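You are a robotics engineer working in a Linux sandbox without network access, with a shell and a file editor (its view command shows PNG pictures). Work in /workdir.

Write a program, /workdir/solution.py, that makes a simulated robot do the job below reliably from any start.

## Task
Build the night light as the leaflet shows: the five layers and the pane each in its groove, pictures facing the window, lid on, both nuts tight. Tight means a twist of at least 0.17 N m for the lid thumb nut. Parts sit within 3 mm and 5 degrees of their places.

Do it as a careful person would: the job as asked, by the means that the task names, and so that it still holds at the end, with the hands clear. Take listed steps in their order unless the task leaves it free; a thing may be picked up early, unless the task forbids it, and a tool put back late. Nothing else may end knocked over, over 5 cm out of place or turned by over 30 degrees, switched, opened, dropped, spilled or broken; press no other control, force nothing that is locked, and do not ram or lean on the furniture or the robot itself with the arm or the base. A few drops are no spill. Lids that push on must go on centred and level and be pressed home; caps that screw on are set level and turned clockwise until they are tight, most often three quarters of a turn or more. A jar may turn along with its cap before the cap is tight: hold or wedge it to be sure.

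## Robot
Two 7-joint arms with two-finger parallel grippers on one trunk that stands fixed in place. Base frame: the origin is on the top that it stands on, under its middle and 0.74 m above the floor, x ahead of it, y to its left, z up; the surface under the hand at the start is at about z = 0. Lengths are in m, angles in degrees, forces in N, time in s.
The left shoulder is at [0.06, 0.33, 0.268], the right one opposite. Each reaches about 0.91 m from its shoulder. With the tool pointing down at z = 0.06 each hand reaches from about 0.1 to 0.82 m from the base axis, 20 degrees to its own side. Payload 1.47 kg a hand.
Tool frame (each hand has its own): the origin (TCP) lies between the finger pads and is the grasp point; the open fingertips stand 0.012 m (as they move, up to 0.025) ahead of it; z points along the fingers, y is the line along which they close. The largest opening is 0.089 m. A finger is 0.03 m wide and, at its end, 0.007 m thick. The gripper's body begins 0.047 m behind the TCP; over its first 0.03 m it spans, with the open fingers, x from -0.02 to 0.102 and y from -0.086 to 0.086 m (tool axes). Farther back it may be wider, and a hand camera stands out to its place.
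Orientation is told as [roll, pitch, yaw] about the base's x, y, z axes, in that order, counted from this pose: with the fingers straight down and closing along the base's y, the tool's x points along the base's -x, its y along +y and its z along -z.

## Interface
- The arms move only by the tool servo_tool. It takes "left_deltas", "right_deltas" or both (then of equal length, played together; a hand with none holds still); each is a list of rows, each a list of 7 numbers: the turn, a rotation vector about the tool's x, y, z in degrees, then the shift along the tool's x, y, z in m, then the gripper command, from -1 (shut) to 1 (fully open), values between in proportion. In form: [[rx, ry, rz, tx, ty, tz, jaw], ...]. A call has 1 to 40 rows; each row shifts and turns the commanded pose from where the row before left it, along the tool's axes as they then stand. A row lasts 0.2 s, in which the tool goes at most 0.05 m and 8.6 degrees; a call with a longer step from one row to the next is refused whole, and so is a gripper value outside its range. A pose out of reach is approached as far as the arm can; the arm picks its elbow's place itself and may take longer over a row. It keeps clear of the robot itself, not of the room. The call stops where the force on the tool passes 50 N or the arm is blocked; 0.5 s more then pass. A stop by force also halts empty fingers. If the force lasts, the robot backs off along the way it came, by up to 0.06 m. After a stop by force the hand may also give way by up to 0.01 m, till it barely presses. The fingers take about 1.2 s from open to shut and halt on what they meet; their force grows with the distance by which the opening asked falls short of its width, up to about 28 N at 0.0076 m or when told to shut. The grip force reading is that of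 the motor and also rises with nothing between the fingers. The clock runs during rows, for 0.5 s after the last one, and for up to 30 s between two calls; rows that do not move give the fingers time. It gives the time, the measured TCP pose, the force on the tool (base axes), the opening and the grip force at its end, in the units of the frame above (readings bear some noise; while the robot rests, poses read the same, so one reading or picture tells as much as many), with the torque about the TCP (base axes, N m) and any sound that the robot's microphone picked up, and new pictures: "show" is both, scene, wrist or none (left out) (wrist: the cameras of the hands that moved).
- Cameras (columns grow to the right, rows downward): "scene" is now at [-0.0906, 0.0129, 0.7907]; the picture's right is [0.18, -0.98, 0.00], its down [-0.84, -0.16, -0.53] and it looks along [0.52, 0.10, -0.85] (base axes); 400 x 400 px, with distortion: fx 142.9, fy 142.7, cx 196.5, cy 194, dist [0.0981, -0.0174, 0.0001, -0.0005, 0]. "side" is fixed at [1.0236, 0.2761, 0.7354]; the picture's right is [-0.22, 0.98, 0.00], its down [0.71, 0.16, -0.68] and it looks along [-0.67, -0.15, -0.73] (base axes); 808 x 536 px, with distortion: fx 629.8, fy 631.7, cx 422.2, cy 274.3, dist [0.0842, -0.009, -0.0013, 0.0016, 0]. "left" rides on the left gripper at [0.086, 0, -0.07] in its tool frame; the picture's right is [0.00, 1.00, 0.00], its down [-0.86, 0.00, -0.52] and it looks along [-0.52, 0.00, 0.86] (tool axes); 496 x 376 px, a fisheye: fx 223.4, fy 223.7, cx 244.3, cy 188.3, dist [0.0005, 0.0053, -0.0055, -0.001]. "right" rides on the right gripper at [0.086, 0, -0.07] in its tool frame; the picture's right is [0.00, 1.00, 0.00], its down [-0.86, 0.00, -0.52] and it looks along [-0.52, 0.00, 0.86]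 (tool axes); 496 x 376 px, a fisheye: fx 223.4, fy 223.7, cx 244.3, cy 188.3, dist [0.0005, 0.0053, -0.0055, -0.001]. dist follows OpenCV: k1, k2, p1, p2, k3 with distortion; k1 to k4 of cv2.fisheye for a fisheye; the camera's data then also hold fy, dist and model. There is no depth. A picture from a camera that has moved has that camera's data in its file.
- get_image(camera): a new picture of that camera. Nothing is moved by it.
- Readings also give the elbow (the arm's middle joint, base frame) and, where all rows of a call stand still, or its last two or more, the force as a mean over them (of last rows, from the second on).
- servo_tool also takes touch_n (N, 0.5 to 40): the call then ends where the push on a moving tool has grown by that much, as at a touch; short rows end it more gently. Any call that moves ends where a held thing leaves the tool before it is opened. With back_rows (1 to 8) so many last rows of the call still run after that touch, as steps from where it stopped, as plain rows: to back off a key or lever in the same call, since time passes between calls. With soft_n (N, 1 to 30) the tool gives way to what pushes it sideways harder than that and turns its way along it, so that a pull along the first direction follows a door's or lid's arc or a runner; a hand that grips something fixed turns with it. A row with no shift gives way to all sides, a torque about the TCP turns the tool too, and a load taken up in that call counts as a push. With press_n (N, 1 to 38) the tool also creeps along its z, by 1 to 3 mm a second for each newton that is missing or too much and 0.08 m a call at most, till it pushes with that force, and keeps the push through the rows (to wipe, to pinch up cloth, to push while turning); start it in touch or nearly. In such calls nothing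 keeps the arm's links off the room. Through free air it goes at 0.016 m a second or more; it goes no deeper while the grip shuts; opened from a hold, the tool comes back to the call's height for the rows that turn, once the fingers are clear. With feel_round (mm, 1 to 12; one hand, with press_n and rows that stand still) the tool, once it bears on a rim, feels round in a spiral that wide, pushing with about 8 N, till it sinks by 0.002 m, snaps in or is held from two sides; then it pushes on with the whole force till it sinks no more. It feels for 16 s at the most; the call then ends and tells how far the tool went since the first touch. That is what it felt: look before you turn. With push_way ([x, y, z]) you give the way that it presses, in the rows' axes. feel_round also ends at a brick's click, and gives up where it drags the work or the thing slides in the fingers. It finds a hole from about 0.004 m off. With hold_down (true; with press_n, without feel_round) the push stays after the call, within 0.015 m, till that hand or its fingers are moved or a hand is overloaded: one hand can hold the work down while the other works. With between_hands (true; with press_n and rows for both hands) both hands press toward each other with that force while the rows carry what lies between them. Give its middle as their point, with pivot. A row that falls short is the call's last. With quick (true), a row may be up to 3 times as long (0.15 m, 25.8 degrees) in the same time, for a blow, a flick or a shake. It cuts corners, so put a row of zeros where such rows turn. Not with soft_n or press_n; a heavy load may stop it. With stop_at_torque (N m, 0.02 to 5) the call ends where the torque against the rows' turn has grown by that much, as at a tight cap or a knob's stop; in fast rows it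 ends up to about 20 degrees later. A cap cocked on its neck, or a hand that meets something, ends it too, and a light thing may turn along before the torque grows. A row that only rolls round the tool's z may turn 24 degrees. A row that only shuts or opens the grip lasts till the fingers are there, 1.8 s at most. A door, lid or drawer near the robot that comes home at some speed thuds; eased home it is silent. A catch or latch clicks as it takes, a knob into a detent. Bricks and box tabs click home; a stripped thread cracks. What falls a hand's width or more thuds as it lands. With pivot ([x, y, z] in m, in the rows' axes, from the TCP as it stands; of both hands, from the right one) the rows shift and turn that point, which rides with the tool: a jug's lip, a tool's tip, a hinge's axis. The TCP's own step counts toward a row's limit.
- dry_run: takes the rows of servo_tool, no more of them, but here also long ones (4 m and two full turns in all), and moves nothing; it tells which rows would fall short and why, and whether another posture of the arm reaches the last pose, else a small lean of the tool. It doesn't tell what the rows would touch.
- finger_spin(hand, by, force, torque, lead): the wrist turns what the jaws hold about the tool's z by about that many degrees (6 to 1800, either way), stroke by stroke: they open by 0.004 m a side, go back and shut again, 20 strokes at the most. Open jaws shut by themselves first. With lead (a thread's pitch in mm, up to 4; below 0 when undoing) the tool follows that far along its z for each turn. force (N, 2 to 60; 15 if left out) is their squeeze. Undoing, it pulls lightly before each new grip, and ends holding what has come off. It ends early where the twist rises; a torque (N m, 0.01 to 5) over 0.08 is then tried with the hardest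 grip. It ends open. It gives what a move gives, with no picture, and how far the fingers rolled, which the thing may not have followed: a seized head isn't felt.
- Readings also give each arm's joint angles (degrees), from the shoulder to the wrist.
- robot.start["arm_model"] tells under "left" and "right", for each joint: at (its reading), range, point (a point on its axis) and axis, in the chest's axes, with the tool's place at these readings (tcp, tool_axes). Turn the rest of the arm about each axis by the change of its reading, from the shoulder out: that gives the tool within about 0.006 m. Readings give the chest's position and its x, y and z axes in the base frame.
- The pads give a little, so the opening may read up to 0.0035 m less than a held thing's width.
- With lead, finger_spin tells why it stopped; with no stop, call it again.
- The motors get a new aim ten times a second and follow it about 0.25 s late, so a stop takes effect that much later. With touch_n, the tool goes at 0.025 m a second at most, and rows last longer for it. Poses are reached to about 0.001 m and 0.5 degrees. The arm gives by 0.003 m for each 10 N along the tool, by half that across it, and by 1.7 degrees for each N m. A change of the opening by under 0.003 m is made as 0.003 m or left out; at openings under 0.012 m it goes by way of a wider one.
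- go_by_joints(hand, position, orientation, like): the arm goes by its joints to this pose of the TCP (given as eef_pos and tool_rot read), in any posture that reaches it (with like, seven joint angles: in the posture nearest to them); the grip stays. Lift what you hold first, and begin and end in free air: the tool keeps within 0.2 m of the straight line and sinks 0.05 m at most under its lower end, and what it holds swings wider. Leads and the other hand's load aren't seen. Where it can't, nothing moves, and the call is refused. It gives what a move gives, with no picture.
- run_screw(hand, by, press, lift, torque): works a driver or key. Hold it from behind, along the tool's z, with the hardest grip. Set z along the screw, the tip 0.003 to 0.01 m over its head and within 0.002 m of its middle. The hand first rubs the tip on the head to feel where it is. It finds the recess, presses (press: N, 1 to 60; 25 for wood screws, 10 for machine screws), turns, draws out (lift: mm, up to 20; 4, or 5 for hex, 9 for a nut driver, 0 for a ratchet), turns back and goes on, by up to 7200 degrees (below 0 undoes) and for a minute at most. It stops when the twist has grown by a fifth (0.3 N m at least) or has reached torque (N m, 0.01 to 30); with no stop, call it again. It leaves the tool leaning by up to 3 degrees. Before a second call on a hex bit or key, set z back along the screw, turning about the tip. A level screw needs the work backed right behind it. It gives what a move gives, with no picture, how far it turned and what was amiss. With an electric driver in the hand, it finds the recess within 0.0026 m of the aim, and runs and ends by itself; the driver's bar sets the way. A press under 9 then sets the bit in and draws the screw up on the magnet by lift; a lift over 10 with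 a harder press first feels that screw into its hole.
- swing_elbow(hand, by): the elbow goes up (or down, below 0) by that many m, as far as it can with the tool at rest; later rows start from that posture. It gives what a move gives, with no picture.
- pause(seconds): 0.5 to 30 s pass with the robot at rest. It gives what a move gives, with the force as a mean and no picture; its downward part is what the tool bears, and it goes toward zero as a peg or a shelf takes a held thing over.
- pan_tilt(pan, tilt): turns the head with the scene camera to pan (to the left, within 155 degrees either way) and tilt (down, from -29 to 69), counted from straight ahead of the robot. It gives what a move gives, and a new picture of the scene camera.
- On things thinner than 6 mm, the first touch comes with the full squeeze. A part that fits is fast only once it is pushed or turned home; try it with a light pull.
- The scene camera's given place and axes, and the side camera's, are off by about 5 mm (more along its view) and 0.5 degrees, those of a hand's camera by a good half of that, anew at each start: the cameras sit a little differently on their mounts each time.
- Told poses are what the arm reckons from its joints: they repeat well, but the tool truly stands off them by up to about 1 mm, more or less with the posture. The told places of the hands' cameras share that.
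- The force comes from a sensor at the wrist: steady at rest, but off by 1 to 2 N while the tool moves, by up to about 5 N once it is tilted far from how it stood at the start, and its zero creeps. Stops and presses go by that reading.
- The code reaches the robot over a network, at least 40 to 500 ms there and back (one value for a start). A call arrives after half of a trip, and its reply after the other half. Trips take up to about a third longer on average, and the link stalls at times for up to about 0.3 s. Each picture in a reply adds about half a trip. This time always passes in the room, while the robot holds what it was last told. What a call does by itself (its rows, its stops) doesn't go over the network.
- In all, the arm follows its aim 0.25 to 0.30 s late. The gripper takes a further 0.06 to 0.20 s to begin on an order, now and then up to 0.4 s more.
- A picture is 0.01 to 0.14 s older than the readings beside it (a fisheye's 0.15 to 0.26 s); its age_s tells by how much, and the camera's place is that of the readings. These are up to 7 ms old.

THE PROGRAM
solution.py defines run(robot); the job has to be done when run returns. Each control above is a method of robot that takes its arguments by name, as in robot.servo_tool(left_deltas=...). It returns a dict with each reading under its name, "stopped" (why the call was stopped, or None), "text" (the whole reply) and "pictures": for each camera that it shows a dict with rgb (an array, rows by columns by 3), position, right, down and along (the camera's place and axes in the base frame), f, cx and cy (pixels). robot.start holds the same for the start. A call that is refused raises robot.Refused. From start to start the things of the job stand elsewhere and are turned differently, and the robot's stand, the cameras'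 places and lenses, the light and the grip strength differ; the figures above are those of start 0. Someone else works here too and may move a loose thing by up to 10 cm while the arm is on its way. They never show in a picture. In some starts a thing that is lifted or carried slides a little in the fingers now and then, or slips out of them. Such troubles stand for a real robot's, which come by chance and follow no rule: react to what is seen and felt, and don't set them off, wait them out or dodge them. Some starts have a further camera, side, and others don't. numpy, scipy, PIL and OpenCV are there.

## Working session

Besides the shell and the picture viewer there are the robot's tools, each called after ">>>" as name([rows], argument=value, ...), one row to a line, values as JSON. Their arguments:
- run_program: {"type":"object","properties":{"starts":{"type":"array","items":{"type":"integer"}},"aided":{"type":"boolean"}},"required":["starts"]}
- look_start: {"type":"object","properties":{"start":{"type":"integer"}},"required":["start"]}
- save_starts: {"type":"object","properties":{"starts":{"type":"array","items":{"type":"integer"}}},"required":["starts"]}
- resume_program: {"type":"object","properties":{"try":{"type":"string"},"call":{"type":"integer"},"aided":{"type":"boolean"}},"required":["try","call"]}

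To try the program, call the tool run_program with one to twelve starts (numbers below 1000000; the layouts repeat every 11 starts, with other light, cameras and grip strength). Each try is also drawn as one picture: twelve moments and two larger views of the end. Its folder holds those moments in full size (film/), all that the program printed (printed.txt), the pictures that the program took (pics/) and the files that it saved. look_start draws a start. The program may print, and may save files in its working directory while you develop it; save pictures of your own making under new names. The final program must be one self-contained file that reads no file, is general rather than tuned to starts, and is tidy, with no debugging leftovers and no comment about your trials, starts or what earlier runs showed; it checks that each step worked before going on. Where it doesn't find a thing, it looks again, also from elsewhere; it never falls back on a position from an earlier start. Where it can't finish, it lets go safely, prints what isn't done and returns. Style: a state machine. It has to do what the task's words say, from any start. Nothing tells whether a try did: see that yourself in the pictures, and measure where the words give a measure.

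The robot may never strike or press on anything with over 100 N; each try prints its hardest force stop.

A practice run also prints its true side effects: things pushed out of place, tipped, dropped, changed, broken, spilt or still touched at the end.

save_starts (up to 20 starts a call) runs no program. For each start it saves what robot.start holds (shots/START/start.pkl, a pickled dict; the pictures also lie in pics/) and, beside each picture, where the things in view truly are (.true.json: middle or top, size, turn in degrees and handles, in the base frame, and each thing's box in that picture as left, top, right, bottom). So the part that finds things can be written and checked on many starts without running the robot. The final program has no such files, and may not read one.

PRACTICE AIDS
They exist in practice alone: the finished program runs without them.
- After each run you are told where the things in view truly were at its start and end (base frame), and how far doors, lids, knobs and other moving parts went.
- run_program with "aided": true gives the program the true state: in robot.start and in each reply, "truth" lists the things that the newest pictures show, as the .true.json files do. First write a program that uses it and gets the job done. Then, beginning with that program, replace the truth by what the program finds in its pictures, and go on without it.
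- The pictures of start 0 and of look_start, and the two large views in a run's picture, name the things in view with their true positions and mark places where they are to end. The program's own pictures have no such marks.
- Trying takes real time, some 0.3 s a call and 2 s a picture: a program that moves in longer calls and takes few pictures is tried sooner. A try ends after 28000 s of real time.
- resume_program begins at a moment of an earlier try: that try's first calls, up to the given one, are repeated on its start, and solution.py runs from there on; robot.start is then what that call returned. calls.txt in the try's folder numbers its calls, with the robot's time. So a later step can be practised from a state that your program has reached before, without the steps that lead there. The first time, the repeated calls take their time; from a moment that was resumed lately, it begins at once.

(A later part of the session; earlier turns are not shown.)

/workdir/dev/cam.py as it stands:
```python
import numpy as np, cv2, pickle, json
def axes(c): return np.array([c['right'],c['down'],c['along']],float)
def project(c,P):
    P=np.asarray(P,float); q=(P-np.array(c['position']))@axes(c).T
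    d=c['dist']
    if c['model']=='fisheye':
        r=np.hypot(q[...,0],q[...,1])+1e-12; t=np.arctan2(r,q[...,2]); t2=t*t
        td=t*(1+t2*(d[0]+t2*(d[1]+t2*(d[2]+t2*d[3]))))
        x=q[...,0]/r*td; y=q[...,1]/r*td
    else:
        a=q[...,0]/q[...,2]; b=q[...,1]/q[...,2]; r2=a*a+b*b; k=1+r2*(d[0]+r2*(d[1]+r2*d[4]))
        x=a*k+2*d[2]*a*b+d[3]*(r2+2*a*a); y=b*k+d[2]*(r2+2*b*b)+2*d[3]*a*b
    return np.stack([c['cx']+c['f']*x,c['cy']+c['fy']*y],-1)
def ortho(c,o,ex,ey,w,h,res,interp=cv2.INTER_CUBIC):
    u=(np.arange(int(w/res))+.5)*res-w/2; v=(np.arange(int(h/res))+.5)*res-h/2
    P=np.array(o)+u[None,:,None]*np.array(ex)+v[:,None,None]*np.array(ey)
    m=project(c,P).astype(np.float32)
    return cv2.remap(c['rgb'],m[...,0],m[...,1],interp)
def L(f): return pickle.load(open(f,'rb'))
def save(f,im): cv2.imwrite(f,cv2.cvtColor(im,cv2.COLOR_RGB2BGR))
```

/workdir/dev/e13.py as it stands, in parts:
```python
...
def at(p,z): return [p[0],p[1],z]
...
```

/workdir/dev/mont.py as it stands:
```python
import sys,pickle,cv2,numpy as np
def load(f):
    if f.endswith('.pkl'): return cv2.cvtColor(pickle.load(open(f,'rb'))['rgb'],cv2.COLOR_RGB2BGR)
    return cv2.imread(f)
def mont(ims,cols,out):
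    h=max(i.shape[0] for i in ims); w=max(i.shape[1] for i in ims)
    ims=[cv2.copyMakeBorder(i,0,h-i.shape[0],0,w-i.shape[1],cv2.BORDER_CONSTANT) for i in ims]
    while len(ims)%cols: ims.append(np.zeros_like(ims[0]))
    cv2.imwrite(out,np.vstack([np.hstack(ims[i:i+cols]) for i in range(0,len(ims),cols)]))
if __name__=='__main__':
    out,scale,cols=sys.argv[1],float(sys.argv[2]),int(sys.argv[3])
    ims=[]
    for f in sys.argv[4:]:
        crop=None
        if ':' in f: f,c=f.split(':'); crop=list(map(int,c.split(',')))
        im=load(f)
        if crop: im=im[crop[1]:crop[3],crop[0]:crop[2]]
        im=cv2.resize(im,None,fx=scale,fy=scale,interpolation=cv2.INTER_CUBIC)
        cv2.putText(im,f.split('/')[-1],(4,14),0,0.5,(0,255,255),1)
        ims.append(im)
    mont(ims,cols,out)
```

```bash
cd /workdir; for f in runs/015_*/log.txt; do echo $f; grep -A4 "^LOST" $f | grep -v "^stopped\|^grip\|^--\|^settled\|^go" | sed 's/ F \[.*stopped in/ /' | cut -c1-130; done; grep -B3 -A6 "felt" runs/015_start2[356]/log.txt | cut -c1-190 | head -50
```

```text
runs/015_start20/log.txt
runs/015_start21/log.txt
LOST lift3 t0=93.7 t=96.6 [0.6694, 0.0579, 0.2219] [0.1, 0.0, 179.8]  row 12 (left hand): the held thing left the tool; the comman
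   @ lost_lift3 forest layer [0.432, 0.168, 0.062] -179.0 0
   @ lost_lift3 cottage layer [0.67, 0.061, 0.054] -180.0 4
LOST carry4 t0=110.7 t=111.6 [0.6493, 0.1744, 0.2493] [0.1, 0.1, -179.7]  row 2 (left hand): the held thing left the tool; the com
heard: thud | stopped in row 2 (left hand): the held thing left the tool; the commanded pose is now the measured one
   @ lost_carry4 meadow layer [0.679, 0.147, 0.018] -180.0 90
   @ lost_carry4 night light pane [0.67, 0.093, 0.054] -180.0 4
SKIP night light pane
runs/015_start22/log.txt
LOST lift3 t0=95.2 t=96.9 [0.6705, 0.0583, 0.1635] [0.0, -0.1, -180.0]  row 6 (left hand): the held thing left the tool; the comma
   @ lost_lift3 forest layer [0.456, 0.139, 0.062] 177.0 0
   @ lost_lift3 cottage layer [0.669, 0.061, 0.054] -180.0 4
LOST nutlift t0=212.4 t=213.9 [0.2462, 0.178, 0.0696] [-0.1, 0.1, -0.1] F [0.0, -0.1, 0.0] [0.03, 0.0, 0.0] g 0.0 21.0 

   nuts [([0.206, 0.099, 0.013], 66.0, 0), ([0.168, 0.195, 0.013], 78.0, 0)]
   nuts [([0.206, 0.099, 0.013], 66.0, 0), ([0.168, 0.195, 0.013], 78.0, 0)]
   nuts [([0.206, 0.099, 0.013], 66.0, 0), ([0.168, 0.195, 0.013], 78.0, 0)]
runs/015_start23/log.txt
runs/015_start24/log.txt
runs/015_start25/log.txt
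runs/015_start26/log.txt
LOST lift2 t0=70.5 t=73.2 [0.6706, 0.2108, 0.2088] [0.0, 0.0, -179.9]  row 11 (left hand): the held thing left the tool; the comma
   @ lost_lift2 sky layer [0.435, 0.099, 0.062] 150.0 0
   @ lost_lift2 mountain layer [0.442, 0.112, 0.062] 150.0 0
   @ lost_lift2 forest layer [0.671, 0.207, 0.054] -180.0 4
runs/015_start27/log.txt
LOST lift2 t0=69.5 t=71.2 [0.6699, 0.2113, 0.1606] [-0.1, 0.0, -179.9]  row 6 (left hand): the held thing left the tool; the comma
   @ lost_lift2 sky layer [0.458, 0.11, 0.062] -167.0 0
   @ lost_lift2 mountain layer [0.454, 0.124, 0.062] -167.0 0
   @ lost_lift2 forest layer [0.671, 0.214, 0.054] -180.0 4
runs/015_start28/log.txt
LOST nutlift t0=252.4 t=254.0 [0.1612, 0.1896, 0.0687] [0.2, 0.0, -0.2] F [0.2, -0.3, -0.5] [0.04, 0.03, -0.01] g 0.0 23.1 

   nuts [([0.538, 0.161, 0.131], 108.0, 0), ([0.257, 0.199, 0.013], 103.0, 0)]
   nuts [([0.538, 0.161, 0.131], 108.0, 0), ([0.257, 0.199, 0.013], 103.0, 0)]
   nuts [([0.538, 0.161, 0.131], 108.0, 0), ([0.257, 0.199, 0.013], 103.0, 0)]
runs/015_start30/log.txt
LOST lift2 t0=62.3 t=66.0 [0.6466, 0.2062, 0.2489] [0.1, -0.2, -175.8]  row 14 (left hand): the held thing left the tool; the comm
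   @ lost_lift2 sky layer [0.455, 0.119, 0.062] -167.0 0
   @ lost_lift2 mountain layer [0.451, 0.133, 0.062] -167.0 0
   @ lost_lift2 forest layer [0.647, 0.209, 0.054] -176.0 4
LOST nutlift t0=194.8 t=196.1 [0.2552, 0.1841, 0.07] [0.3, 0.0, 0.0]  row 4 (right hand): the held thing left the tool; the comman
   nuts [([0.256, 0.183, 0.013], 67.0, 0), ([0.177, 0.201, 0.013], 78.0, 0)]
   nuts [([0.256, 0.183, 0.013], 67.0, 0), ([0.177, 0.201, 0.013], 78.0, 0)]
   nuts [([0.256, 0.183, 0.013], 67.0, 0), ([0.177, 0.201, 0.013], 78.0, 0)]
runs/015_start23/log.txt-settled 2 [ 0.    0.34 -0.1   0.   -0.1   0.2 ] [0.3575, 0.1719, 0.1629] [0.0, -0.1, 1.2] F [0.1, -0.1, -0.2] [0.02, 0.0, -0.01] g 0.0248 27.9 
runs/015_start23/log.txt-go [0.3575 0.1716 0.14  ] [0. 0. 1.] -> [0.3582, 0.1716, 0.1552] [-0.1, -0.1, 1.2] F [0.2, -0.1, -0.3] [-0.03, 0.02, 0.01] g 0.0248 28.1 stopped in row 7 (right hand
runs/015_start23/log.txt-
runs/015_start23/log.txt:felt [0.3512, 0.1698, 0.1491] [0.9, -0.2, 2.0] F [2.4, 4.9, 5.2] [0.09, 0.06, -0.01] g 0.0248 28.0 
runs/015_start23/log.txt-grip [0.3511, 0.1708, 0.1488] [0.6, -0.2, 2.0] F [0.4, 0.1, -0.2] [0.0, 0.05, 0.01] g 0.0396 0.0 
runs/015_start23/log.txt-SHORT [0.3504 0.1674 0.2139] [0.3511 0.1708 0.22  ]  [49.2, 22.1, 12.9, 90.9, -5.3, 68.4, -117.8] [0.154, -0.2029, 0.52] ["right joints allow a turn about the tool's
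runs/015_start23/log.txt-[49.2, 22.1, 12.9, 90.9, -5.3, 68.4, -117.8]
--
runs/015_start25/log.txt-settled 6 [-0.3  -0.26 -0.5  -0.1  -0.03  0.1 ] [0.5392, 0.1529, 0.1625] [-0.1, 0.0, 18.1] F [0.0, -0.3, -0.5] [0.04, 0.0, 0.01] g 0.0248 26.9 
runs/015_start25/log.txt-go [0.5395 0.1532 0.14  ] [ 0.  0. 18.] -> [0.5391, 0.1529, 0.156] [-0.1, 0.0, 18.1] F [-0.3, -0.3, -0.7] [0.04, -0.03, 0.01] g 0.0248 27.7 stopped in row 6 (right h
runs/015_start25/log.txt-
runs/015_start25/log.txt:felt [0.5405, 0.1532, 0.1484] [0.0, -0.7, 13.2] F [-0.1, -2.9, 6.2] [-0.02, 0.01, 0.03] g 0.0231 28.2 
runs/015_start25/log.txt-grip [0.5405, 0.1532, 0.1483] [0.1, -0.7, 13.2] F [0.1, -0.4, -0.2] [0.07, 0.02, 0.02] g 0.0399 0.2 
runs/015_start25/log.txt-SHORT [0.5387 0.1535 0.2161] [0.5405 0.1532 0.22  ]  [38.2, 50.3, 16.0, 45.8, -12.0, 85.3, -144.6] [0.2528, -0.1591, 0.4158] ["right joints allow a turn about the to
runs/015_start25/log.txt-[38.2, 50.3, 16.0, 45.8, -12.0, 85.3, -144.6]
runs/015_start25/log.txt-   @ nuts night light case [0.467, 0.118, 0.066] -154.0 0
runs/015_start25/log.txt-   @ nuts sky layer [0.484, 0.084, 0.062] -154.0 0
runs/015_start25/log.txt-   @ nuts mountain layer [0.477, 0.098, 0.062] -154.0 0
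--
runs/015_start25/log.txt-settled 7 [ 0.56 -0.35 -0.   -0.13  0.05 -0.3 ] [0.3943, 0.0819, 0.163] [-0.1, 0.1, 25.7] F [-0.4, -0.5, -0.6] [0.07, -0.06, 0.01] g 0.0248 28.1 
runs/015_start25/log.txt-go [0.3937 0.0823 0.14  ] [ 0.  0. 26.] -> [0.3943, 0.0819, 0.156] [-0.1, 0.1, 25.7] F [-0.2, -0.3, -0.7] [0.03, -0.05, 0.01] g 0.0248 28.0 stopped in row 6 (right h
runs/015_start25/log.txt-
runs/015_start25/log.txt:felt [0.3883, 0.0772, 0.1484] [0.3, -0.3, 23.0] F [-2.3, 1.1, 7.3] [0.16, -0.05, -0.02] g 0.0231 27.7 
runs/015_start25/log.txt-grip [0.3882, 0.0772, 0.1483] [0.3, -0.4, 23.0] F [-0.1, -0.8, -0.5] [0.13, -0.01, 0.01] g 0.0399 0.1 
runs/015_start25/log.txt-SHORT [0.3888 0.0739 0.2156] [0.3882 0.0772 0.22  ]  [27.7, 11.4, 25.0, 106.2, -5.4, 63.7, -147.2] [0.1419, -0.262, 0.546] ["right joints allow a turn about the tool
runs/015_start25/log.txt-[27.7, 11.4, 25.0, 106.2, -5.4, 63.7, -147.2]
--
runs/015_start26/log.txt-settled 2 [-0.12  0.29  0.1  -0.14 -0.04  0.1 ] [0.4529, 0.1323, 0.1721] [0.1, 0.1, 150.1] F [0.0, -0.7, -1.6] [0.11, 0.0, -0.01] g 0.0338 27.4 
runs/015_start26/log.txt-go [0.453 0.132 0.135] [  0.   0. 150.] -> [0.4539, 0.132, 0.1558] [0.1, 0.1, 150.1] F [-0.2, -0.4, -1.6] [0.07, -0.02, 0.01] g 0.0338 26.9 stopped in row 8 (left ha
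runs/015_start26/log.txt-
runs/015_start26/log.txt:felt [0.4502, 0.1344, 0.1532] [0.6, -0.3, 149.8] F [-1.4, -1.9, 8.1] [-0.16, 0.02, -0.14] g 0.0338 27.6 
runs/015_start26/log.txt-go [0.4502 0.1344 0.135 ] [  0.   0. 150.] -> [0.4501, 0.1344, 0.1532] [0.5, -0.3, 149.8] F [0.9, -3.0, -0.3] [0.13, 0.0, 0.04] g 0.0338 27.0 stopped in row 2 (left 
runs/015_start26/log.txt-grip [0.4491, 0.136, 0.1531] [0.1, -0.5, 149.8] F [0.4, -0.7, -0.4] [0.1, 0.06, 0.0] g 0.0504 0.0 
runs/015_start26/log.txt-NO LID
```

```bash
cd /workdir && R=runs/014_start2; ls $R | tr '\n' ' '; python dev/mont.py v1.png 1.25 3 $R/*over180.pkl $R/*_cal0.pkl $R/*_rack0.pkl $R/*_hover2.pkl $R/*_hover5.pkl $R/*_after5.pkl $R/*_board.pkl $R/*_lidaside.pkl $R/*_lidhover.pkl
```

```text
calls.txt film film.png p01_over90.pkl p02_over180.pkl p03_cal0.pkl p04_cal1.pkl p05_cal2.pkl p06_cal3.pkl p07_rack0.pkl p08_hover0.pkl p09_after0.pkl p10_rack1.pkl p11_hover1.pkl p12_after1.pkl p13_rack2.pkl p14_hover2.pkl p15_after2.pkl p16_rack3.pkl p17_hover3.pkl p18_after3.pkl p19_rack4.pkl p20_hover4.pkl p21_after4.pkl p22_rack5.pkl p23_hover5.pkl p24_after5.pkl p25_board.pkl p26_lid.pkl p27_lidaside.pkl p28_lidside.pkl p29_lidhover.pkl p30_lidon.pkl p31_rcal0.pkl p32_rcal1.pkl p33_rcal2.pkl p34_rcal3.pkl p35_nuts.pkl p36_nut.pkl p37_nutcase.pkl p38_nuthover.pkl p39_nutdown.pkl p40_nutdone.pkl p41_nuts.pkl p42_nut.pkl p43_nutcase.pkl p44_nuthover.pkl p45_nutdown.pkl p46_nutdone.pkl pics printed.txt solution.py 
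```

View /workdir/v1.png

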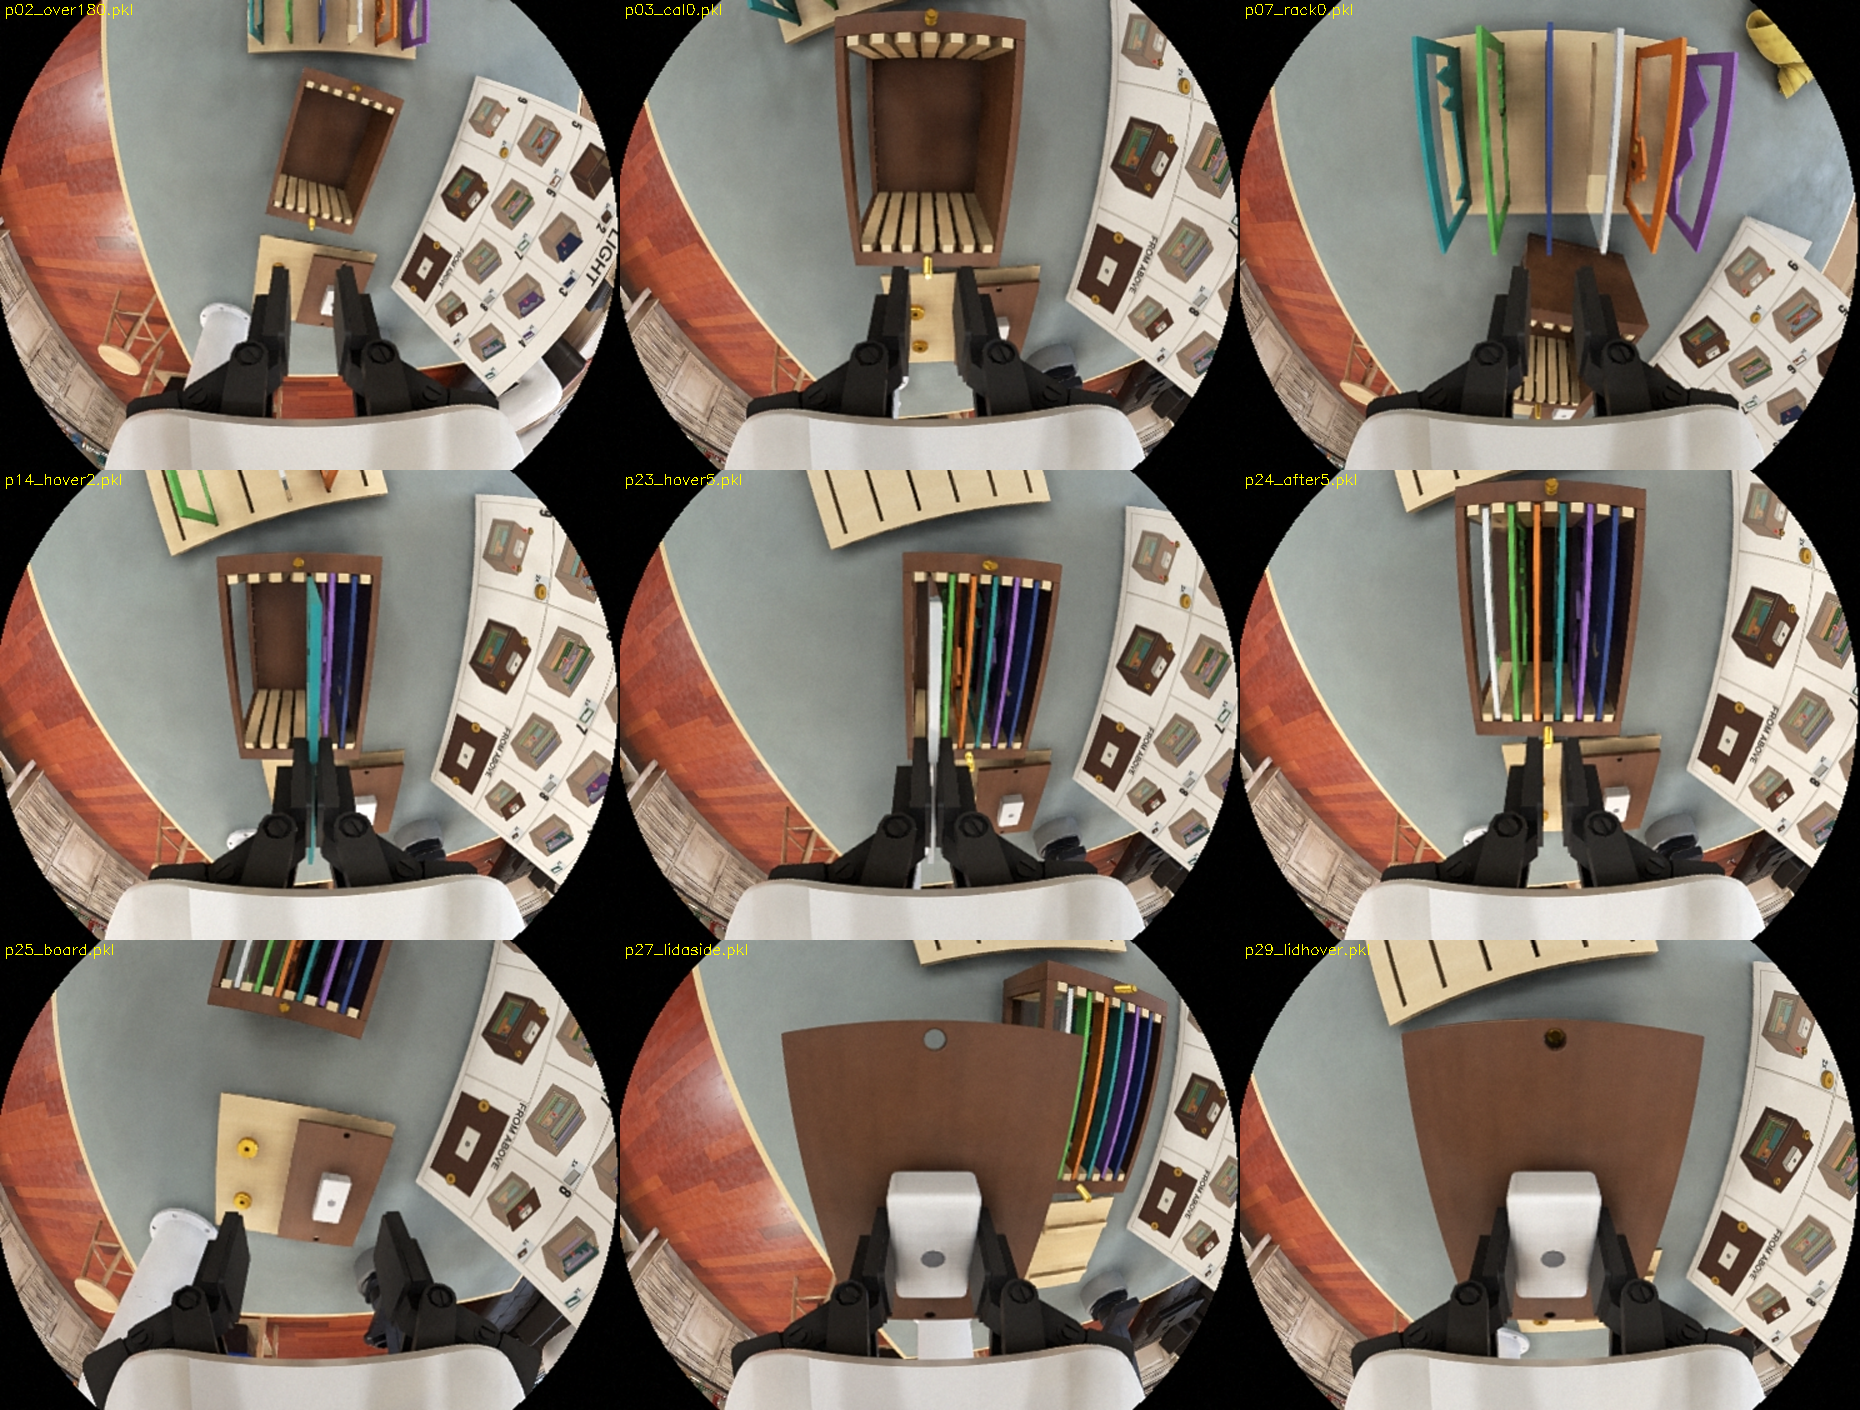

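```bash
cd /workdir && python - <<'EOF'
import sys; sys.path.insert(0,'dev')
from cam import *
from mont import mont
import glob
rows=[]
for s in (2,9):
    top=[];bot=[]
    for k in range(6):
        c=L(glob.glob(f'runs/014_start{s}/*_hover{k}.pkl')[0])
        im=cv2.cvtColor(c['rgb'],cv2.COLOR_RGB2BGR)
        top.append(cv2.resize(im[68:128,228:268],None,fx=7,fy=7,interpolation=cv2.INTER_CUBIC))
        bot.append(cv2.resize(im[296:332,228:268],None,fx=7,fy=7,interpolation=cv2.INTER_CUBIC))
    rows+=[np.hstack(top),np.hstack(bot)]
cv2.imwrite('v1.png',np.vstack(rows))
EOF
```

```text
(no output)
```

View /workdir/v1.png

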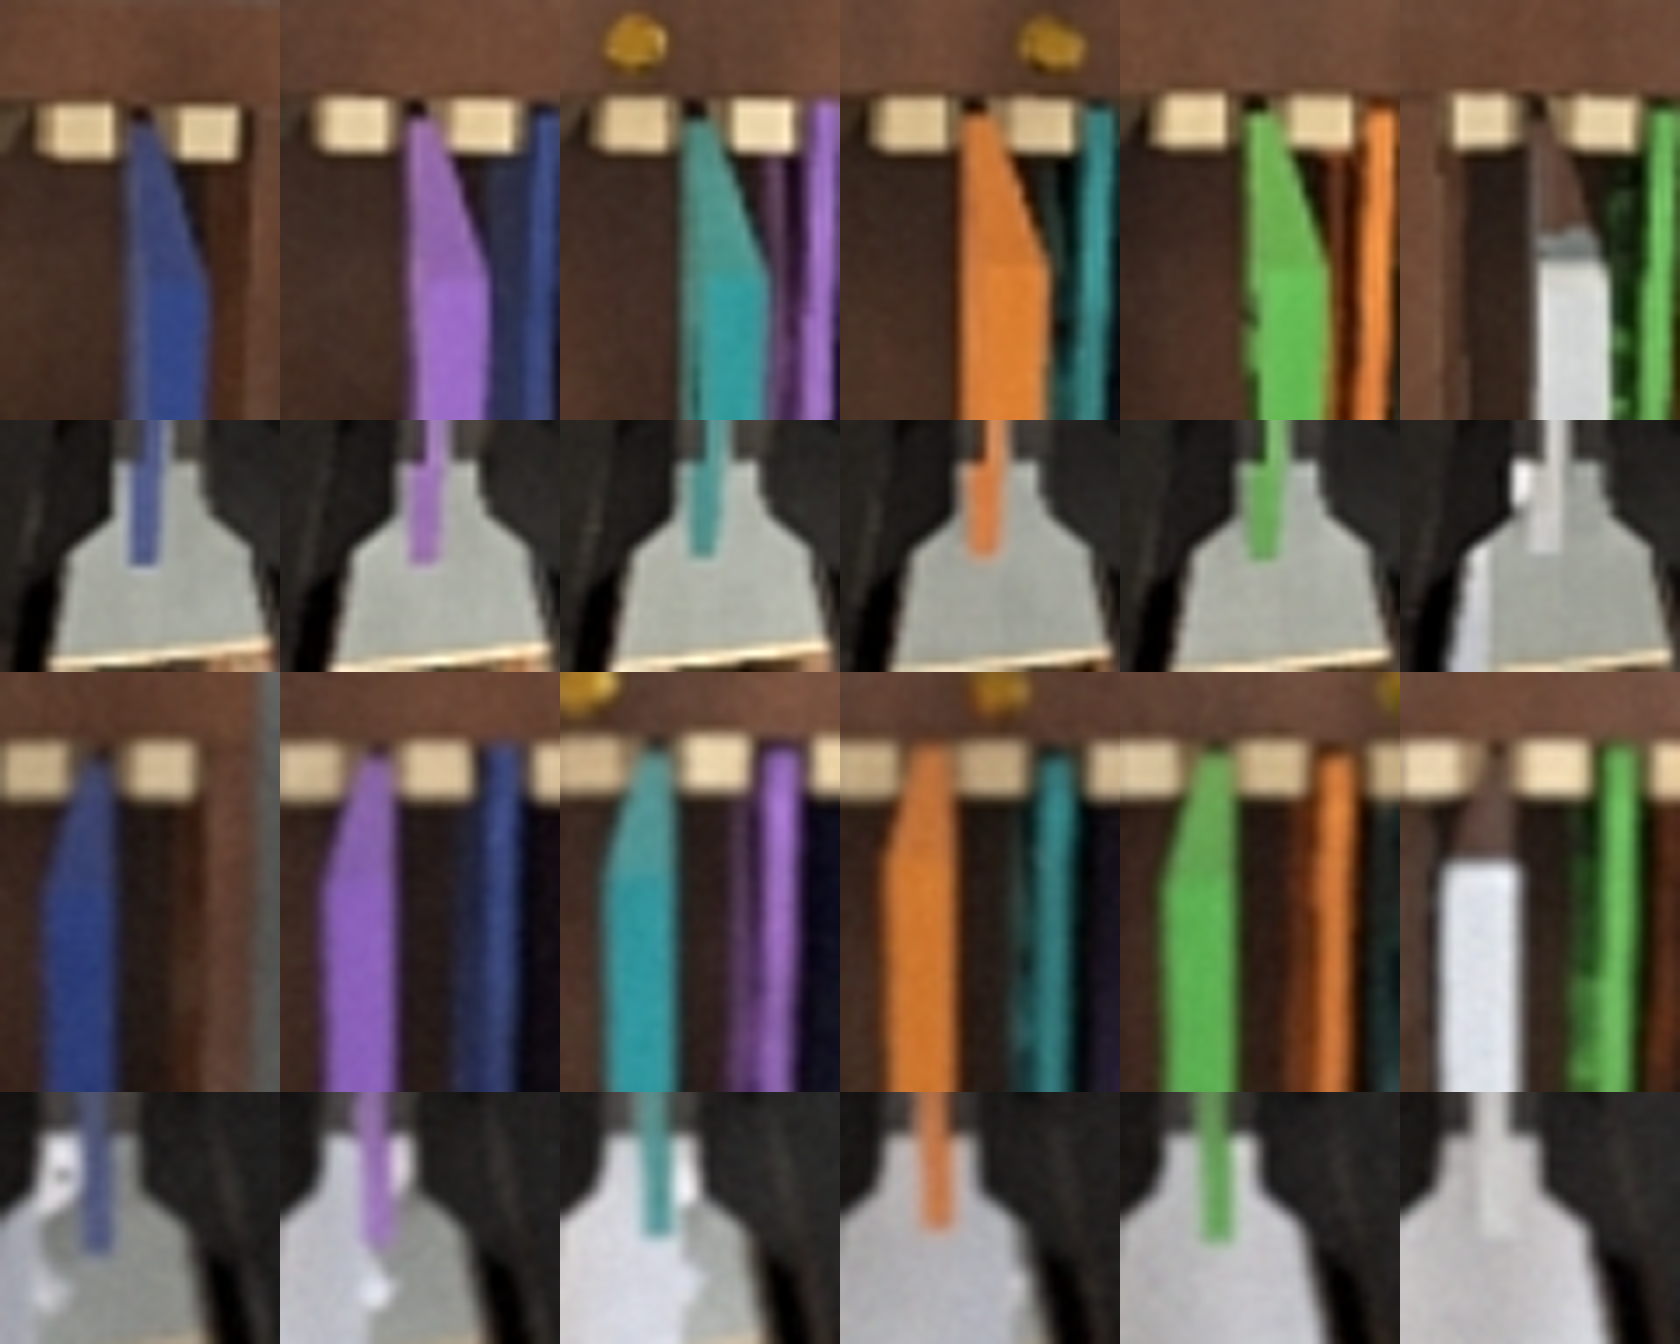

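```bash
cd /workdir && mkdir -p src && cat > src/a_geometry.py <<'EOF'
"""Builds the night light: six plates into the case, the lid on, both thumb nuts tight.

The left hand places the plates and the lid, the right hand the nuts. Every thing is found in the
hand cameras' pictures by fitting its edges, and is looked at again right before it is touched.
Lengths are in m and angles in degrees; a pose is a 4 x 4 matrix in the base frame.
"""
import math
from dataclasses import dataclass

import cv2
import numpy as np
from scipy.ndimage import gaussian_filter1d
from scipy.optimize import least_squares
from scipy.spatial.transform import Rotation

# ---------------------------------------------------------------------------------------- poses

TOOL_DOWN = np.diag([-1.0, 1.0, -1.0, 1.0])


def shift(x=0.0, y=0.0, z=0.0):
    pose = np.eye(4)
    pose[:3, 3] = x, y, z
    return pose


def turn(x=0.0, y=0.0, z=0.0):
    """The pose turned by this rotation vector."""
    pose = np.eye(4)
    pose[:3, :3] = Rotation.from_rotvec([x, y, z], degrees=True).as_matrix()
    return pose


def level(place, yaw=0.0):
    return shift(*place) @ turn(z=yaw)


def down(place, yaw=0.0):
    """The tool pose with the fingers straight down."""
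    return level(place, yaw) @ TOOL_DOWN


def nudge(pose, step):
    """The pose moved along its own axes by step = (x, y, z in mm, rotation vector)."""
    return pose @ shift(*np.asarray(step[:3]) / 1000) @ turn(*step[3:])


def inverse(pose):
    return np.linalg.inv(pose)


def apply(pose, points):
    return np.asarray(points, float) @ pose[:3, :3].T + pose[:3, 3]


def place_of(pose):
    return pose[:3, 3].copy()


def yaw_of(pose):
    """The yaw of a level thing or of a tool that points down."""
    return math.degrees(math.atan2(-pose[0, 1], pose[1, 1]))


def at_height(pose, z):
    return shift(z=z - pose[2, 3]) @ pose


def distance(a, b):
    return float(np.linalg.norm(a[:3, 3] - b[:3, 3]))


def rotation_between(a, b):
    """The rotation vector, in a's axes, that turns a into b."""
    return Rotation.from_matrix(a[:3, :3].T @ b[:3, :3]).as_rotvec(degrees=True)


def angle(a, b):
    return float(np.linalg.norm(rotation_between(a, b)))


def wrap(degrees, period=360.0):
    return (degrees + period / 2) % period - period / 2

EOF
cat > src/b_vision.py <<'EOF'

# --------------------------------------------------------------------------------------- vision

GREEN, RED, NOT_BLUE = (0.0, 1.0, 0.0), (1.0, 0.0, 0.0), (0.0, 0.0, -1.0)
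LEVEL_ONLY = (1e3, 1e3, 0, 0, 0, 1e3)


def gripper_boxes(opening):
    """Boxes (low and high corner, tool frame) that cover the gripper as its camera sees it."""
    half = opening / 2
    tip = 0.027 - 1.5 * opening ** 2
    boxes = [((-0.03, -0.1, -0.2), (0.03, 0.1, -0.04))]
    for side in (-1, 1):
        for width, front in ((0.009, tip), (0.018, tip - 0.009), (0.06, tip - 0.04)):
            low, high = sorted((side * (half - 0.001), side * (half + width)))
            boxes.append(((-0.017, low, -0.06), (0.017, high, front)))
    return boxes


class View:
    """A picture of a hand camera, with the poses of the camera and the tool at that time."""

    def __init__(self, picture, tool, blockers, mount):
        self.rgb = np.asarray(picture["rgb"], np.float32)
        self.focal = np.array([picture["f"], picture["fy"]])
        self.centre = np.array([picture["cx"], picture["cy"]])
        self.dist = picture["dist"]
        axes = np.array([picture["right"], picture["down"], picture["along"]]).T
        self.told = shift(*picture["position"])
        self.told[:3, :3] = Rotation.from_matrix(axes).as_matrix()
        self.tool = tool
        self.blockers = blockers
        self.remount(mount)

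    def remount(self, mount):
        """Applies the measured error of the camera's mount."""
        self.pose = nudge(self.told, mount)
        self.eye = place_of(self.pose)

    def project(self, points):
        local = (np.asarray(points, float) - self.eye) @ self.pose[:3, :3]
        radius = np.hypot(local[..., 0], local[..., 1]) + 1e-12
        theta = np.arctan2(radius, local[..., 2])
        bent = theta * np.polyval([*self.dist[3::-1], 1.0], theta ** 2)
        return self.centre + self.focal * local[..., :2] * (bent / radius)[..., None]

    def sees(self, points):
        """Which points are in the picture and not behind the gripper or its load."""
        pixels = self.project(points)
        size = np.array(self.rgb.shape[1::-1])
        seen = np.all((pixels > 4) & (pixels < size - 5), axis=-1)
        seen &= np.linalg.norm(pixels - self.centre, axis=-1) < size[0] / 2 - 12
        to_tool = inverse(self.tool)
        eye = apply(to_tool, self.eye)
        rays = apply(to_tool, points) - eye + 1e-12
        for low, high in self.blockers:
            a, b = (low - eye) / rays, (high - eye) / rays
            enter, leave = np.minimum(a, b).max(axis=-1), np.maximum(a, b).min(axis=-1)
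            seen &= (enter > leave) | (enter > 1) | (leave < 0)
        return seen

    def pick(self, pixels):
        """The colours at these pixel positions."""
        flat = np.asarray(pixels, np.float32).reshape(-1, pixels.shape[-2], 2)
        colours = cv2.remap(self.rgb, flat, None, cv2.INTER_CUBIC, borderMode=cv2.BORDER_REPLICATE)
        return colours.reshape(*pixels.shape[:-1], 3)

    def colours(self, points):
        return self.pick(self.project(points))


@dataclass
class Edges:
    """Points on a thing's edges, in its own frame. Across each, along `rise`, the mix of colours
    in `tint` grows. Where `outward` isn't zero, the edge counts only as part of the silhouette."""
    point: np.ndarray
    along: np.ndarray
    rise: np.ndarray
    tint: np.ndarray
    outward: np.ndarray

    def __add__(self, other):
        return Edges(*(np.vstack([a, b]) for a, b in zip(vars(self).values(), vars(other).values())))

    def moved(self, pose):
        along, rise, outward = (v @ pose[:3, :3].T for v in (self.along, self.rise, self.outward))
        return Edges(apply(pose, self.point), along, rise, self.tint, outward)


def flat_edges(points, outward, tint, bright, silhouette):
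    """Edges round a level face that is brighter or darker in this tint than its surroundings."""
    points, outward = np.array(points, float), np.array(outward, float)
    return Edges(points, np.cross(outward, (0, 0, 1)), -outward if bright else outward,
                 np.tile(tint, (len(points), 1)), outward * silhouette)


def rectangle(centre, size, spacing, tint, bright, silhouette=True, margin=0.002):
    points, outward = [], []
    for axis in (0, 1):
        reach = size[1 - axis] / 2 - margin
        for offset in np.linspace(-reach, reach, max(2, round(2 * reach / spacing) + 1)):
            for side in (-1, 1):
                normal = side * np.eye(3)[axis]
                points.append(centre + normal * size[axis] / 2 + offset * np.eye(3)[1 - axis])
                outward.append(normal)
    return flat_edges(points, outward, tint, bright, silhouette)


def circle(centre, diameter, count, tint, bright, silhouette=False):
    angles = np.linspace(0, 2 * math.pi, count, endpoint=False)
    outward = np.stack([np.cos(angles), np.sin(angles), 0 * angles], axis=1)
    return flat_edges(centre + outward * diameter / 2, outward, tint, bright, silhouette)


def find_edges(view, edges, reach):
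    """Searches across each edge, up to `reach` pixels. Returns which edges are in view, which of
    all were found, and for each the pixel found and the direction across."""
    pixels = view.project(edges.point)
    along = view.project(edges.point + 1e-4 * edges.along) - pixels
    along /= np.linalg.norm(along, axis=1, keepdims=True) + 1e-12
    across = along[:, ::-1] * (-1, 1)
    rise = view.project(edges.point + 1e-4 * edges.rise) - pixels
    across *= np.sign(np.sum(rise * across, axis=1, keepdims=True))
    steps = np.arange(-reach - 1, reach + 1.01, 0.25)
    line = pixels[:, None] + steps[:, None] * across[:, None]
    colours = sum(view.pick(line + k * along[:, None]) for k in (-0.8, 0, 0.8)) / 3
    profile = np.sum(colours * edges.tint[:, None], axis=2)
    slope = 4 * gaussian_filter1d(profile, 2, axis=1, order=1, mode="nearest")
    best = np.argmax(slope[:, 4:-4], axis=1) + 4
    before, peak, after = (slope[np.arange(len(best)), best + k] for k in (-1, 0, 1))
    offset = steps[best] + np.clip((before - after) / (before - 2 * peak + after - 1e-9), -2, 2) / 8
    seen = view.sees(edges.point) & (np.sum((view.eye - edges.point) * edges.outward, axis=1) <= 0)
    found = seen & (peak >= before) & (peak >= after) & (peak > 4)
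    return seen, found, pixels + offset[:, None] * across, across


def fit(views, edges, pose, freedom=LEVEL_ONLY, reaches=(3, 2, 1.5), mount=None):
    """Moves the pose until the edges lie on those in the pictures. `freedom` is how far it may be
    off along each of its axes (mm, degrees). A given `mount` is refined as well, in place.
    Returns the pose and the share of the visible edges that the worst picture bears out."""
    spread = np.r_[freedom, np.zeros(6) if mount is None else (5, 5, 5, 0.5, 0.5, 0.5)]
    free = spread > 0
    start = np.r_[np.zeros(6), np.zeros(6) if mount is None else mount]
    steps = start.copy()

    def misses(values):
        steps[free] = values
        points = apply(nudge(pose, steps[:6]), edges.point)
        for view, (_, found, pixels, across) in zip(views, finds):
            if mount is not None:
                view.remount(steps[6:])
            yield np.sum((view.project(points) - pixels) * across, axis=1)[found]

    def residuals(values):
        return np.concatenate([*misses(values), 0.3 * values / spread[free]])

    for reach in reaches:
        placed = edges.moved(nudge(pose, steps[:6]))
        finds = [find_edges(view, placed, reach) for view in views]
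        best = least_squares(residuals, steps[free], loss="cauchy", f_scale=reach / 4,
                             diff_step=None, max_nfev=30).x
        support = min(np.sum(np.abs(miss) < 0.8) / max(find[0].sum(), 12)
                      for miss, find in zip(list(misses(best)), finds))
    if mount is not None:
        mount[:] = steps[6:]
    return nudge(pose, steps[:6]), support


def search(view, edges, guess, radius, yaws, cell=0.0015):
    """The level pose within `radius` of the guess, turned by one of `yaws`, whose edges match the
    picture best."""
    size = np.abs(edges.point[:, :2]).max() * math.sqrt(2) + 3 * cell
    pad, span = math.ceil(size / cell), math.ceil(radius / cell)
    steps = np.arange(-span - pad, span + pad + 1) * cell
    xs, ys = np.meshgrid(steps, steps)
    layers = []
    for key in np.unique(np.c_[edges.point[:, 2], edges.tint], axis=0):
        points = apply(guess, np.dstack([xs, ys, np.full_like(xs, key[0])]))
        image = cv2.GaussianBlur(view.colours(points) @ key[1:].astype(np.float32), (0, 0), 0.8)
        slope = np.dstack([cv2.Sobel(image, -1, 1, 0), cv2.Sobel(image, -1, 0, 1)]) / 8
        slope *= view.sees(points)[..., None] / (np.linalg.norm(slope, axis=2, keepdims=True) + 6)
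        layers.append((slope, np.all(np.c_[edges.point[:, 2], edges.tint] == key, axis=1)))
    best_score, best = -np.inf, guess
    for yaw in yaws:
        turned = edges.moved(turn(z=yaw))
        corners = np.round(turned.point[:, :2] / cell).astype(int) + pad
        score = np.zeros((2 * span + 1, 2 * span + 1), np.float32)
        for slope, chosen in layers:
            kernel = np.zeros((2 * pad + 1, 2 * pad + 1, 2), np.float32)
            np.add.at(kernel, (corners[chosen, 1], corners[chosen, 0]), turned.rise[chosen, :2])
            score += cv2.matchTemplate(slope, kernel, cv2.TM_CCORR)
        _, top, _, (column, row) = cv2.minMaxLoc(score)
        if top > best_score:
            best_score = top
            best = guess @ level(((column - span) * cell, (row - span) * cell, 0), yaw)
    return best

EOF
cat > dev/t.py <<'EOF'
import sys,glob,pickle,time,os
import numpy as np, cv2
np.set_printoptions(precision=2,suppress=True,linewidth=200)
def build(*parts):
    g={'__name__':'sol'}
    import types; m=types.ModuleType('sol'); sys.modules['sol']=m
    exec(compile(''.join(open(f).read() for f in sorted(glob.glob('/workdir/src/*.py')) if not parts or os.path.basename(f)[0] in parts),'sol','exec'),m.__dict__); return m
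def load(S,f,mount=np.zeros(6),extra=()):
    d=pickle.load(open(sorted(glob.glob(f))[0] if '*' in f else f,'rb'))
    T=np.eye(4); T[:3,:3]=d['R']; T[:3,3]=d['p']
    v=S.View(d,T,S.gripper_boxes(d['w'])+list(extra),mount); v.truth=d.get('truth') or []; return v
def truth(S,v,name):
    t=[t for t in v.truth if t['name']==name]
    return S.level(t[0]['centre'],S.wrap(t[0]['yaw'],180)) if t else None
def draw(S,v,edges=None,pose=None,scale=2,reach=1.5):
    im=cv2.resize(v.rgb.astype(np.uint8),None,fx=scale,fy=scale,interpolation=cv2.INTER_CUBIC)[...,::-1].copy()
    if edges is not None:
        E=edges.moved(pose); seen,found,px,_=S.find_edges(v,E,reach); u=v.project(E.point)
        for a,s,f,q in zip(u,seen,found,px):
            if s: cv2.circle(im,tuple(int(x) for x in np.round(((a+.5)*scale-.5)*16)),20,(0,255,0) if f and np.linalg.norm(q-a)<.8 else (0,0,255),-1,cv2.LINE_AA,4)
    return im
def xyy(S,T): return np.r_[T[:2,3]*1000,S.yaw_of(T)]
EOF
cat > dev/t1.py <<'EOF'
from t import *
S=build('a','b')
def case_edges(xi=.0683,xo=.0744,hw=.0035,pitch=.015,H=.112,L=.176,W=.112):
    E=S.rectangle((0,0,H),(L,W),0.008,S.GREEN,False)
    for s in (-1,1):
        for k in range(-3,4):
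            E=E+S.rectangle((s*(xi+xo)/2,k*pitch,H),(xo-xi,2*hw),1,S.GREEN,True,False,0.002)
    return E
E=case_edges()
for s in (1,2,3,4,5,9):
    R=f'/workdir/runs/014_start{s}/'
    v=load(S,R+'*over180.pkl'); T=S.at_height(truth(S,v,'night light case'),0)
    t0=time.time(); G=S.search(v,E,S.level((0.45,0.14,0)),0.16,np.arange(-90,90,2.)); t1=time.time()
    P,sup=S.fit([v],E,G)
    print(s,'truth',xyy(S,T),'search',xyy(S,G)-xyy(S,T),'%.1fs'%(t1-t0),'fit',xyy(S,P)-xyy(S,T),round(sup,2))
    V=[load(S,R+f'*_cal{i}.pkl') for i in range(4)]
    m=np.zeros(6)
    # per-view coarse
    t0=time.time(); P2,sup=S.fit(V,E,P,reaches=(6,4,3,2,1.5),mount=m); print('   cal',xyy(S,P2)-xyy(S,T),round(sup,2),'mount',m,'%.1fs'%(time.time()-t0))
    for n in ['over180','cal0','cal1','cal2','cal3','hover0','after0','hover3','hover5','after5']:
        try: v=load(S,R+f'*_{n}.pkl',m,[((-.08,-.003,0),(.08,.003,.11))] if 'hover' in n else [])
        except IndexError: continue
        Q,sup=S.fit([v],E,P2); Q6,_=S.fit([v],E,Q,(1e3,1e3,1e3,0,0,1e3)); print('     ',n,xyy(S,Q)-xyy(S,P2),round(sup,2),'free z',xyy(S,Q6)-xyy(S,P2),round(Q6[2,3]*1000,2))
    if s==2: cv2.imwrite('/workdir/v1.png',np.hstack([draw(S,load(S,R+f'*_{n}.pkl',m),E,P2,3)[:750,400:1100] for n in ('cal0','hover3')]))
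EOF
cd dev && python t1.py
```

```text
1 truth [439. 173.   1.] search [ 0.5 -1.5 -1. ] 0.7s fit [ 1.06 -2.26 -0.07] 0.8
   cal [ 0.35  0.14 -0.3 ] 0.79 mount [-0.96  2.12  0.23  0.23 -0.36  0.02] 0.1s
      over180 [-0.06  0.61  0.03] 0.8 free z [-0.33  0.74  0.  ] -0.79
      cal0 [ 0.06  0.05 -0.03] 0.88 free z [ 0.05  0.05 -0.03] -0.06
      cal1 [-0.12 -0.11 -0.03] 0.78 free z [-0.12 -0.1  -0.03] -0.01
      cal2 [ 0.09 -0.03 -0.  ] 0.82 free z [ 0.07 -0.03  0.  ] 0.14
      cal3 [-0.02  0.1   0.01] 0.81 free z [-0.04  0.16  0.01] -0.25
      hover0 [-0.14  0.23 -0.06] 0.87 free z [-0.09  0.16 -0.05] 0.26
      after0 [ 0.17  0.18 -0.02] 0.89 free z [ 0.18  0.18 -0.02] 0.1
      hover3 [-0.08  0.02  0.01] 0.93 free z [-0.07  0.02  0.01] 0.13
      hover5 [-0.14  0.02  0.02] 0.92 free z [-0.12  0.08  0.01] 0.23
      after5 [-0.05  0.02  0.06] 0.93 free z [-0.09  0.02  0.06] 0.33
2 truth [456. 124. -15.] search [ 1.5 -2.  -1. ] 0.7s fit [ 1.38 -1.4  -0.82] 0.76
   cal [0.93 0.27 0.12] 0.86 mount [-3.44  0.05 -2.38 -0.11  0.46 -0.58] 0.1s
      over180 [ 0.44 -0.02 -0.12] 0.88 free z [ 0.29 -0.11 -0.1 ] -0.57
      cal0 [ 0.04  0.02 -0.04] 0.88 free z [ 0.04  0.01 -0.04] -0.05
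      cal1 [-0.08 -0.02 -0.  ] 0.87 free z [-0.08 -0.06 -0.  ] 0.13
      cal2 [ 0.04 -0.03  0.  ] 0.93 free z [ 0.04 -0.03  0.  ] 0.05
      cal3 [0.03 0.04 0.04] 0.86 free z [-0.01  0.12  0.02] -0.34
      hover0 [-0.55 -0.3  -0.01] 0.94 free z [-0.59 -0.22 -0.03] -0.26
      after0 [ 0.09 -0.03 -0.03] 0.88 free z [ 0.09 -0.04 -0.03] 0.0
      hover3 [-0.17 -0.19  0.03] 0.9 free z [-0.13 -0.19  0.03] 0.47
      hover5 [-0.06 -0.37  0.08] 0.94 free z [ 0.03 -0.31  0.06] 0.26
      after5 [-0.06 -0.1   0.05] 0.92 free z [-0.05 -0.1   0.05] 0.03
3 truth [462. 128.  18.] search [1.5 4.5 0. ] 0.7s fit [1.22 4.05 0.32] 0.65
   cal [0.27 0.81 0.19] 0.7 mount [ 3.3   0.25 -1.55 -0.22 -0.17  0.21] 0.1s
      over180 [-0.1  0.4  0. ] 0.7 free z [-0.2   0.39  0.02] -0.38
      cal0 [-0.15  0.01 -0.05] 0.8 free z [-0.14  0.01 -0.05] 0.03
      cal1 [ 0.14 -0.1   0.08] 0.76 free z [ 0.15 -0.18  0.07] 0.24
      cal2 [ 0.01  0.07 -0.03] 0.83 free z [ 0.02  0.08 -0.03] -0.1
      cal3 [ 0.05 -0.15  0.08] 0.68 free z [ 0.02 -0.11  0.09] -0.21
      hover0 [-0.07  0.36 -0.07] 0.79 free z [ 0.02  0.3  -0.07] 0.42
      after0 [ 0.23 -0.18 -0.05] 0.8 free z [ 0.23 -0.18 -0.05] 0.02
      hover3 [ 0.11  0.08 -0.12] 0.82 free z [ 0.11  0.05 -0.09] -0.2
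      hover5 [-0.04 -0.17 -0.16] 0.83 free z [-0.04 -0.17 -0.16] -0.01
      after5 [ 0.39 -0.11 -0.27] 0.9 free z [ 0.39 -0.11 -0.27] 0.02
4 truth [453. 132. -30.] search [1.5 2.  0. ] 0.7s fit [ 2.06  1.84 -0.17] 0.77
   cal [-0.12 -0.4   0.4 ] 0.83 mount [ 0.58  1.21 -0.04 -0.22  0.35 -0.38] 0.1s
      over180 [-0.17  0.19  0.03] 0.8 free z [-0.41  0.06  0.07] -0.73
      cal0 [ 0.08 -0.08 -0.02] 0.83 free z [ 0.08 -0.07 -0.02] 0.01
      cal1 [-0.04  0.04  0.03] 0.89 free z [-0.05  0.03  0.03] 0.02
      cal2 [-0.04 -0.08 -0.06] 0.92 free z [-0.04 -0.08 -0.06] -0.0
      cal3 [-0.03  0.18  0.01] 0.88 free z [-0.02  0.26  0.  ] -0.37
      hover0 [-0.67  0.3  -0.  ] 0.86 free z [-0.67  0.3  -0.  ] 0.0
      after0 [-0.15  0.08 -0.01] 0.87 free z [-0.15  0.07 -0.01] 0.06
      hover3 [-0.62  0.16 -0.03] 0.81 free z [-0.56  0.13 -0.02] 0.44
      hover5 [-0.25 -0.25  0.02] 0.89 free z [-0.23 -0.24  0.02] 0.06
      after5 [-0.06  0.07  0.04] 0.91 free z [-0.06  0.07  0.04] 0.06
5 truth [449. 146.  13.] search [-2.   1.5  1. ] 0.7s fit [-2.32  1.87  0.21] 0.92
   cal [0.01 0.23 0.42] 0.81 mount [ 2.42 -0.36 -1.86  0.17 -0.01 -0.24] 0.1s
      over180 [-0.41 -0.31  0.  ] 0.88 free z [-0.44 -0.3   0.  ] -0.11
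      cal0 [-0.1   0.08 -0.02] 0.91 free z [-0.14  0.06 -0.02] 0.33
      cal1 [-0.07 -0.28  0.07] 0.84 free z [-0.06 -0.31  0.07] 0.1
      cal2 [ 0.14  0.05 -0.01] 0.86 free z [ 0.14  0.06 -0.01] 0.03
      cal3 [ 0.1   0.02 -0.01] 0.85 free z [ 0.05  0.09 -0.02] -0.28
      hover0 [-0.66  0.12 -0.11] 0.97 free z [-0.54  0.04 -0.11] 0.43
      after0 [-0.16 -0.12 -0.11] 0.86 free z [-0.11 -0.12 -0.1 ] 0.6
      hover5 [-0.13 -0.74  0.05] 0.95 free z [-0.06 -0.49 -0.  ] 0.87
      after5 [ 0.07 -0.16 -0.1 ] 0.91 free z [ 0.03 -0.18 -0.1 ] 0.51
9 truth [451. 111. -25.] search [3.5 3.5 1. ] 0.7s fit [3.94 2.75 0.09] 0.79
   cal [  3.66  -1.08 -11.02] 0.08 mount [ 9.02 -6.68 -0.93 -2.23 -5.52  9.73] 0.2s
      over180 [ 4.64 -1.13  0.56] 0.3 free z [ 5.02 -0.66  0.57] 1.44
      cal0 [-0.09  0.09  0.02] 0.67 free z [-0.09  0.08  0.01] 0.24
      cal1 [-0.96  0.97  0.21] 0.18 free z [-1.97  1.66  0.21] -2.64
      cal2 [ 1.4  -1.68 -0.84] 0.08 free z [ 0.31 -3.78 -0.65] 1.9
      cal3 [ 0.18 -0.39 -0.13] 0.77 free z [ 0.18 -0.38 -0.1 ] -0.08
      hover0 [ 4.48 -2.77  3.16] 0.26 free z [ 5.31 -3.1   3.48] 0.63
      after0 [-0.    0.09 -0.03] 0.67 free z [ 0.    0.08 -0.03] 0.18
      hover3 [-2.3   0.84 -0.27] 0.2 free z [-1.52  1.3  -0.44] 3.39
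      hover5 [-0.26  2.12  0.49] 0.12 free z [0.65 0.1  1.58] 0.99
      after5 [ 0.06  0.   -0.17] 0.74 free z [ 0.05 -0.01 -0.18] -0.13
```

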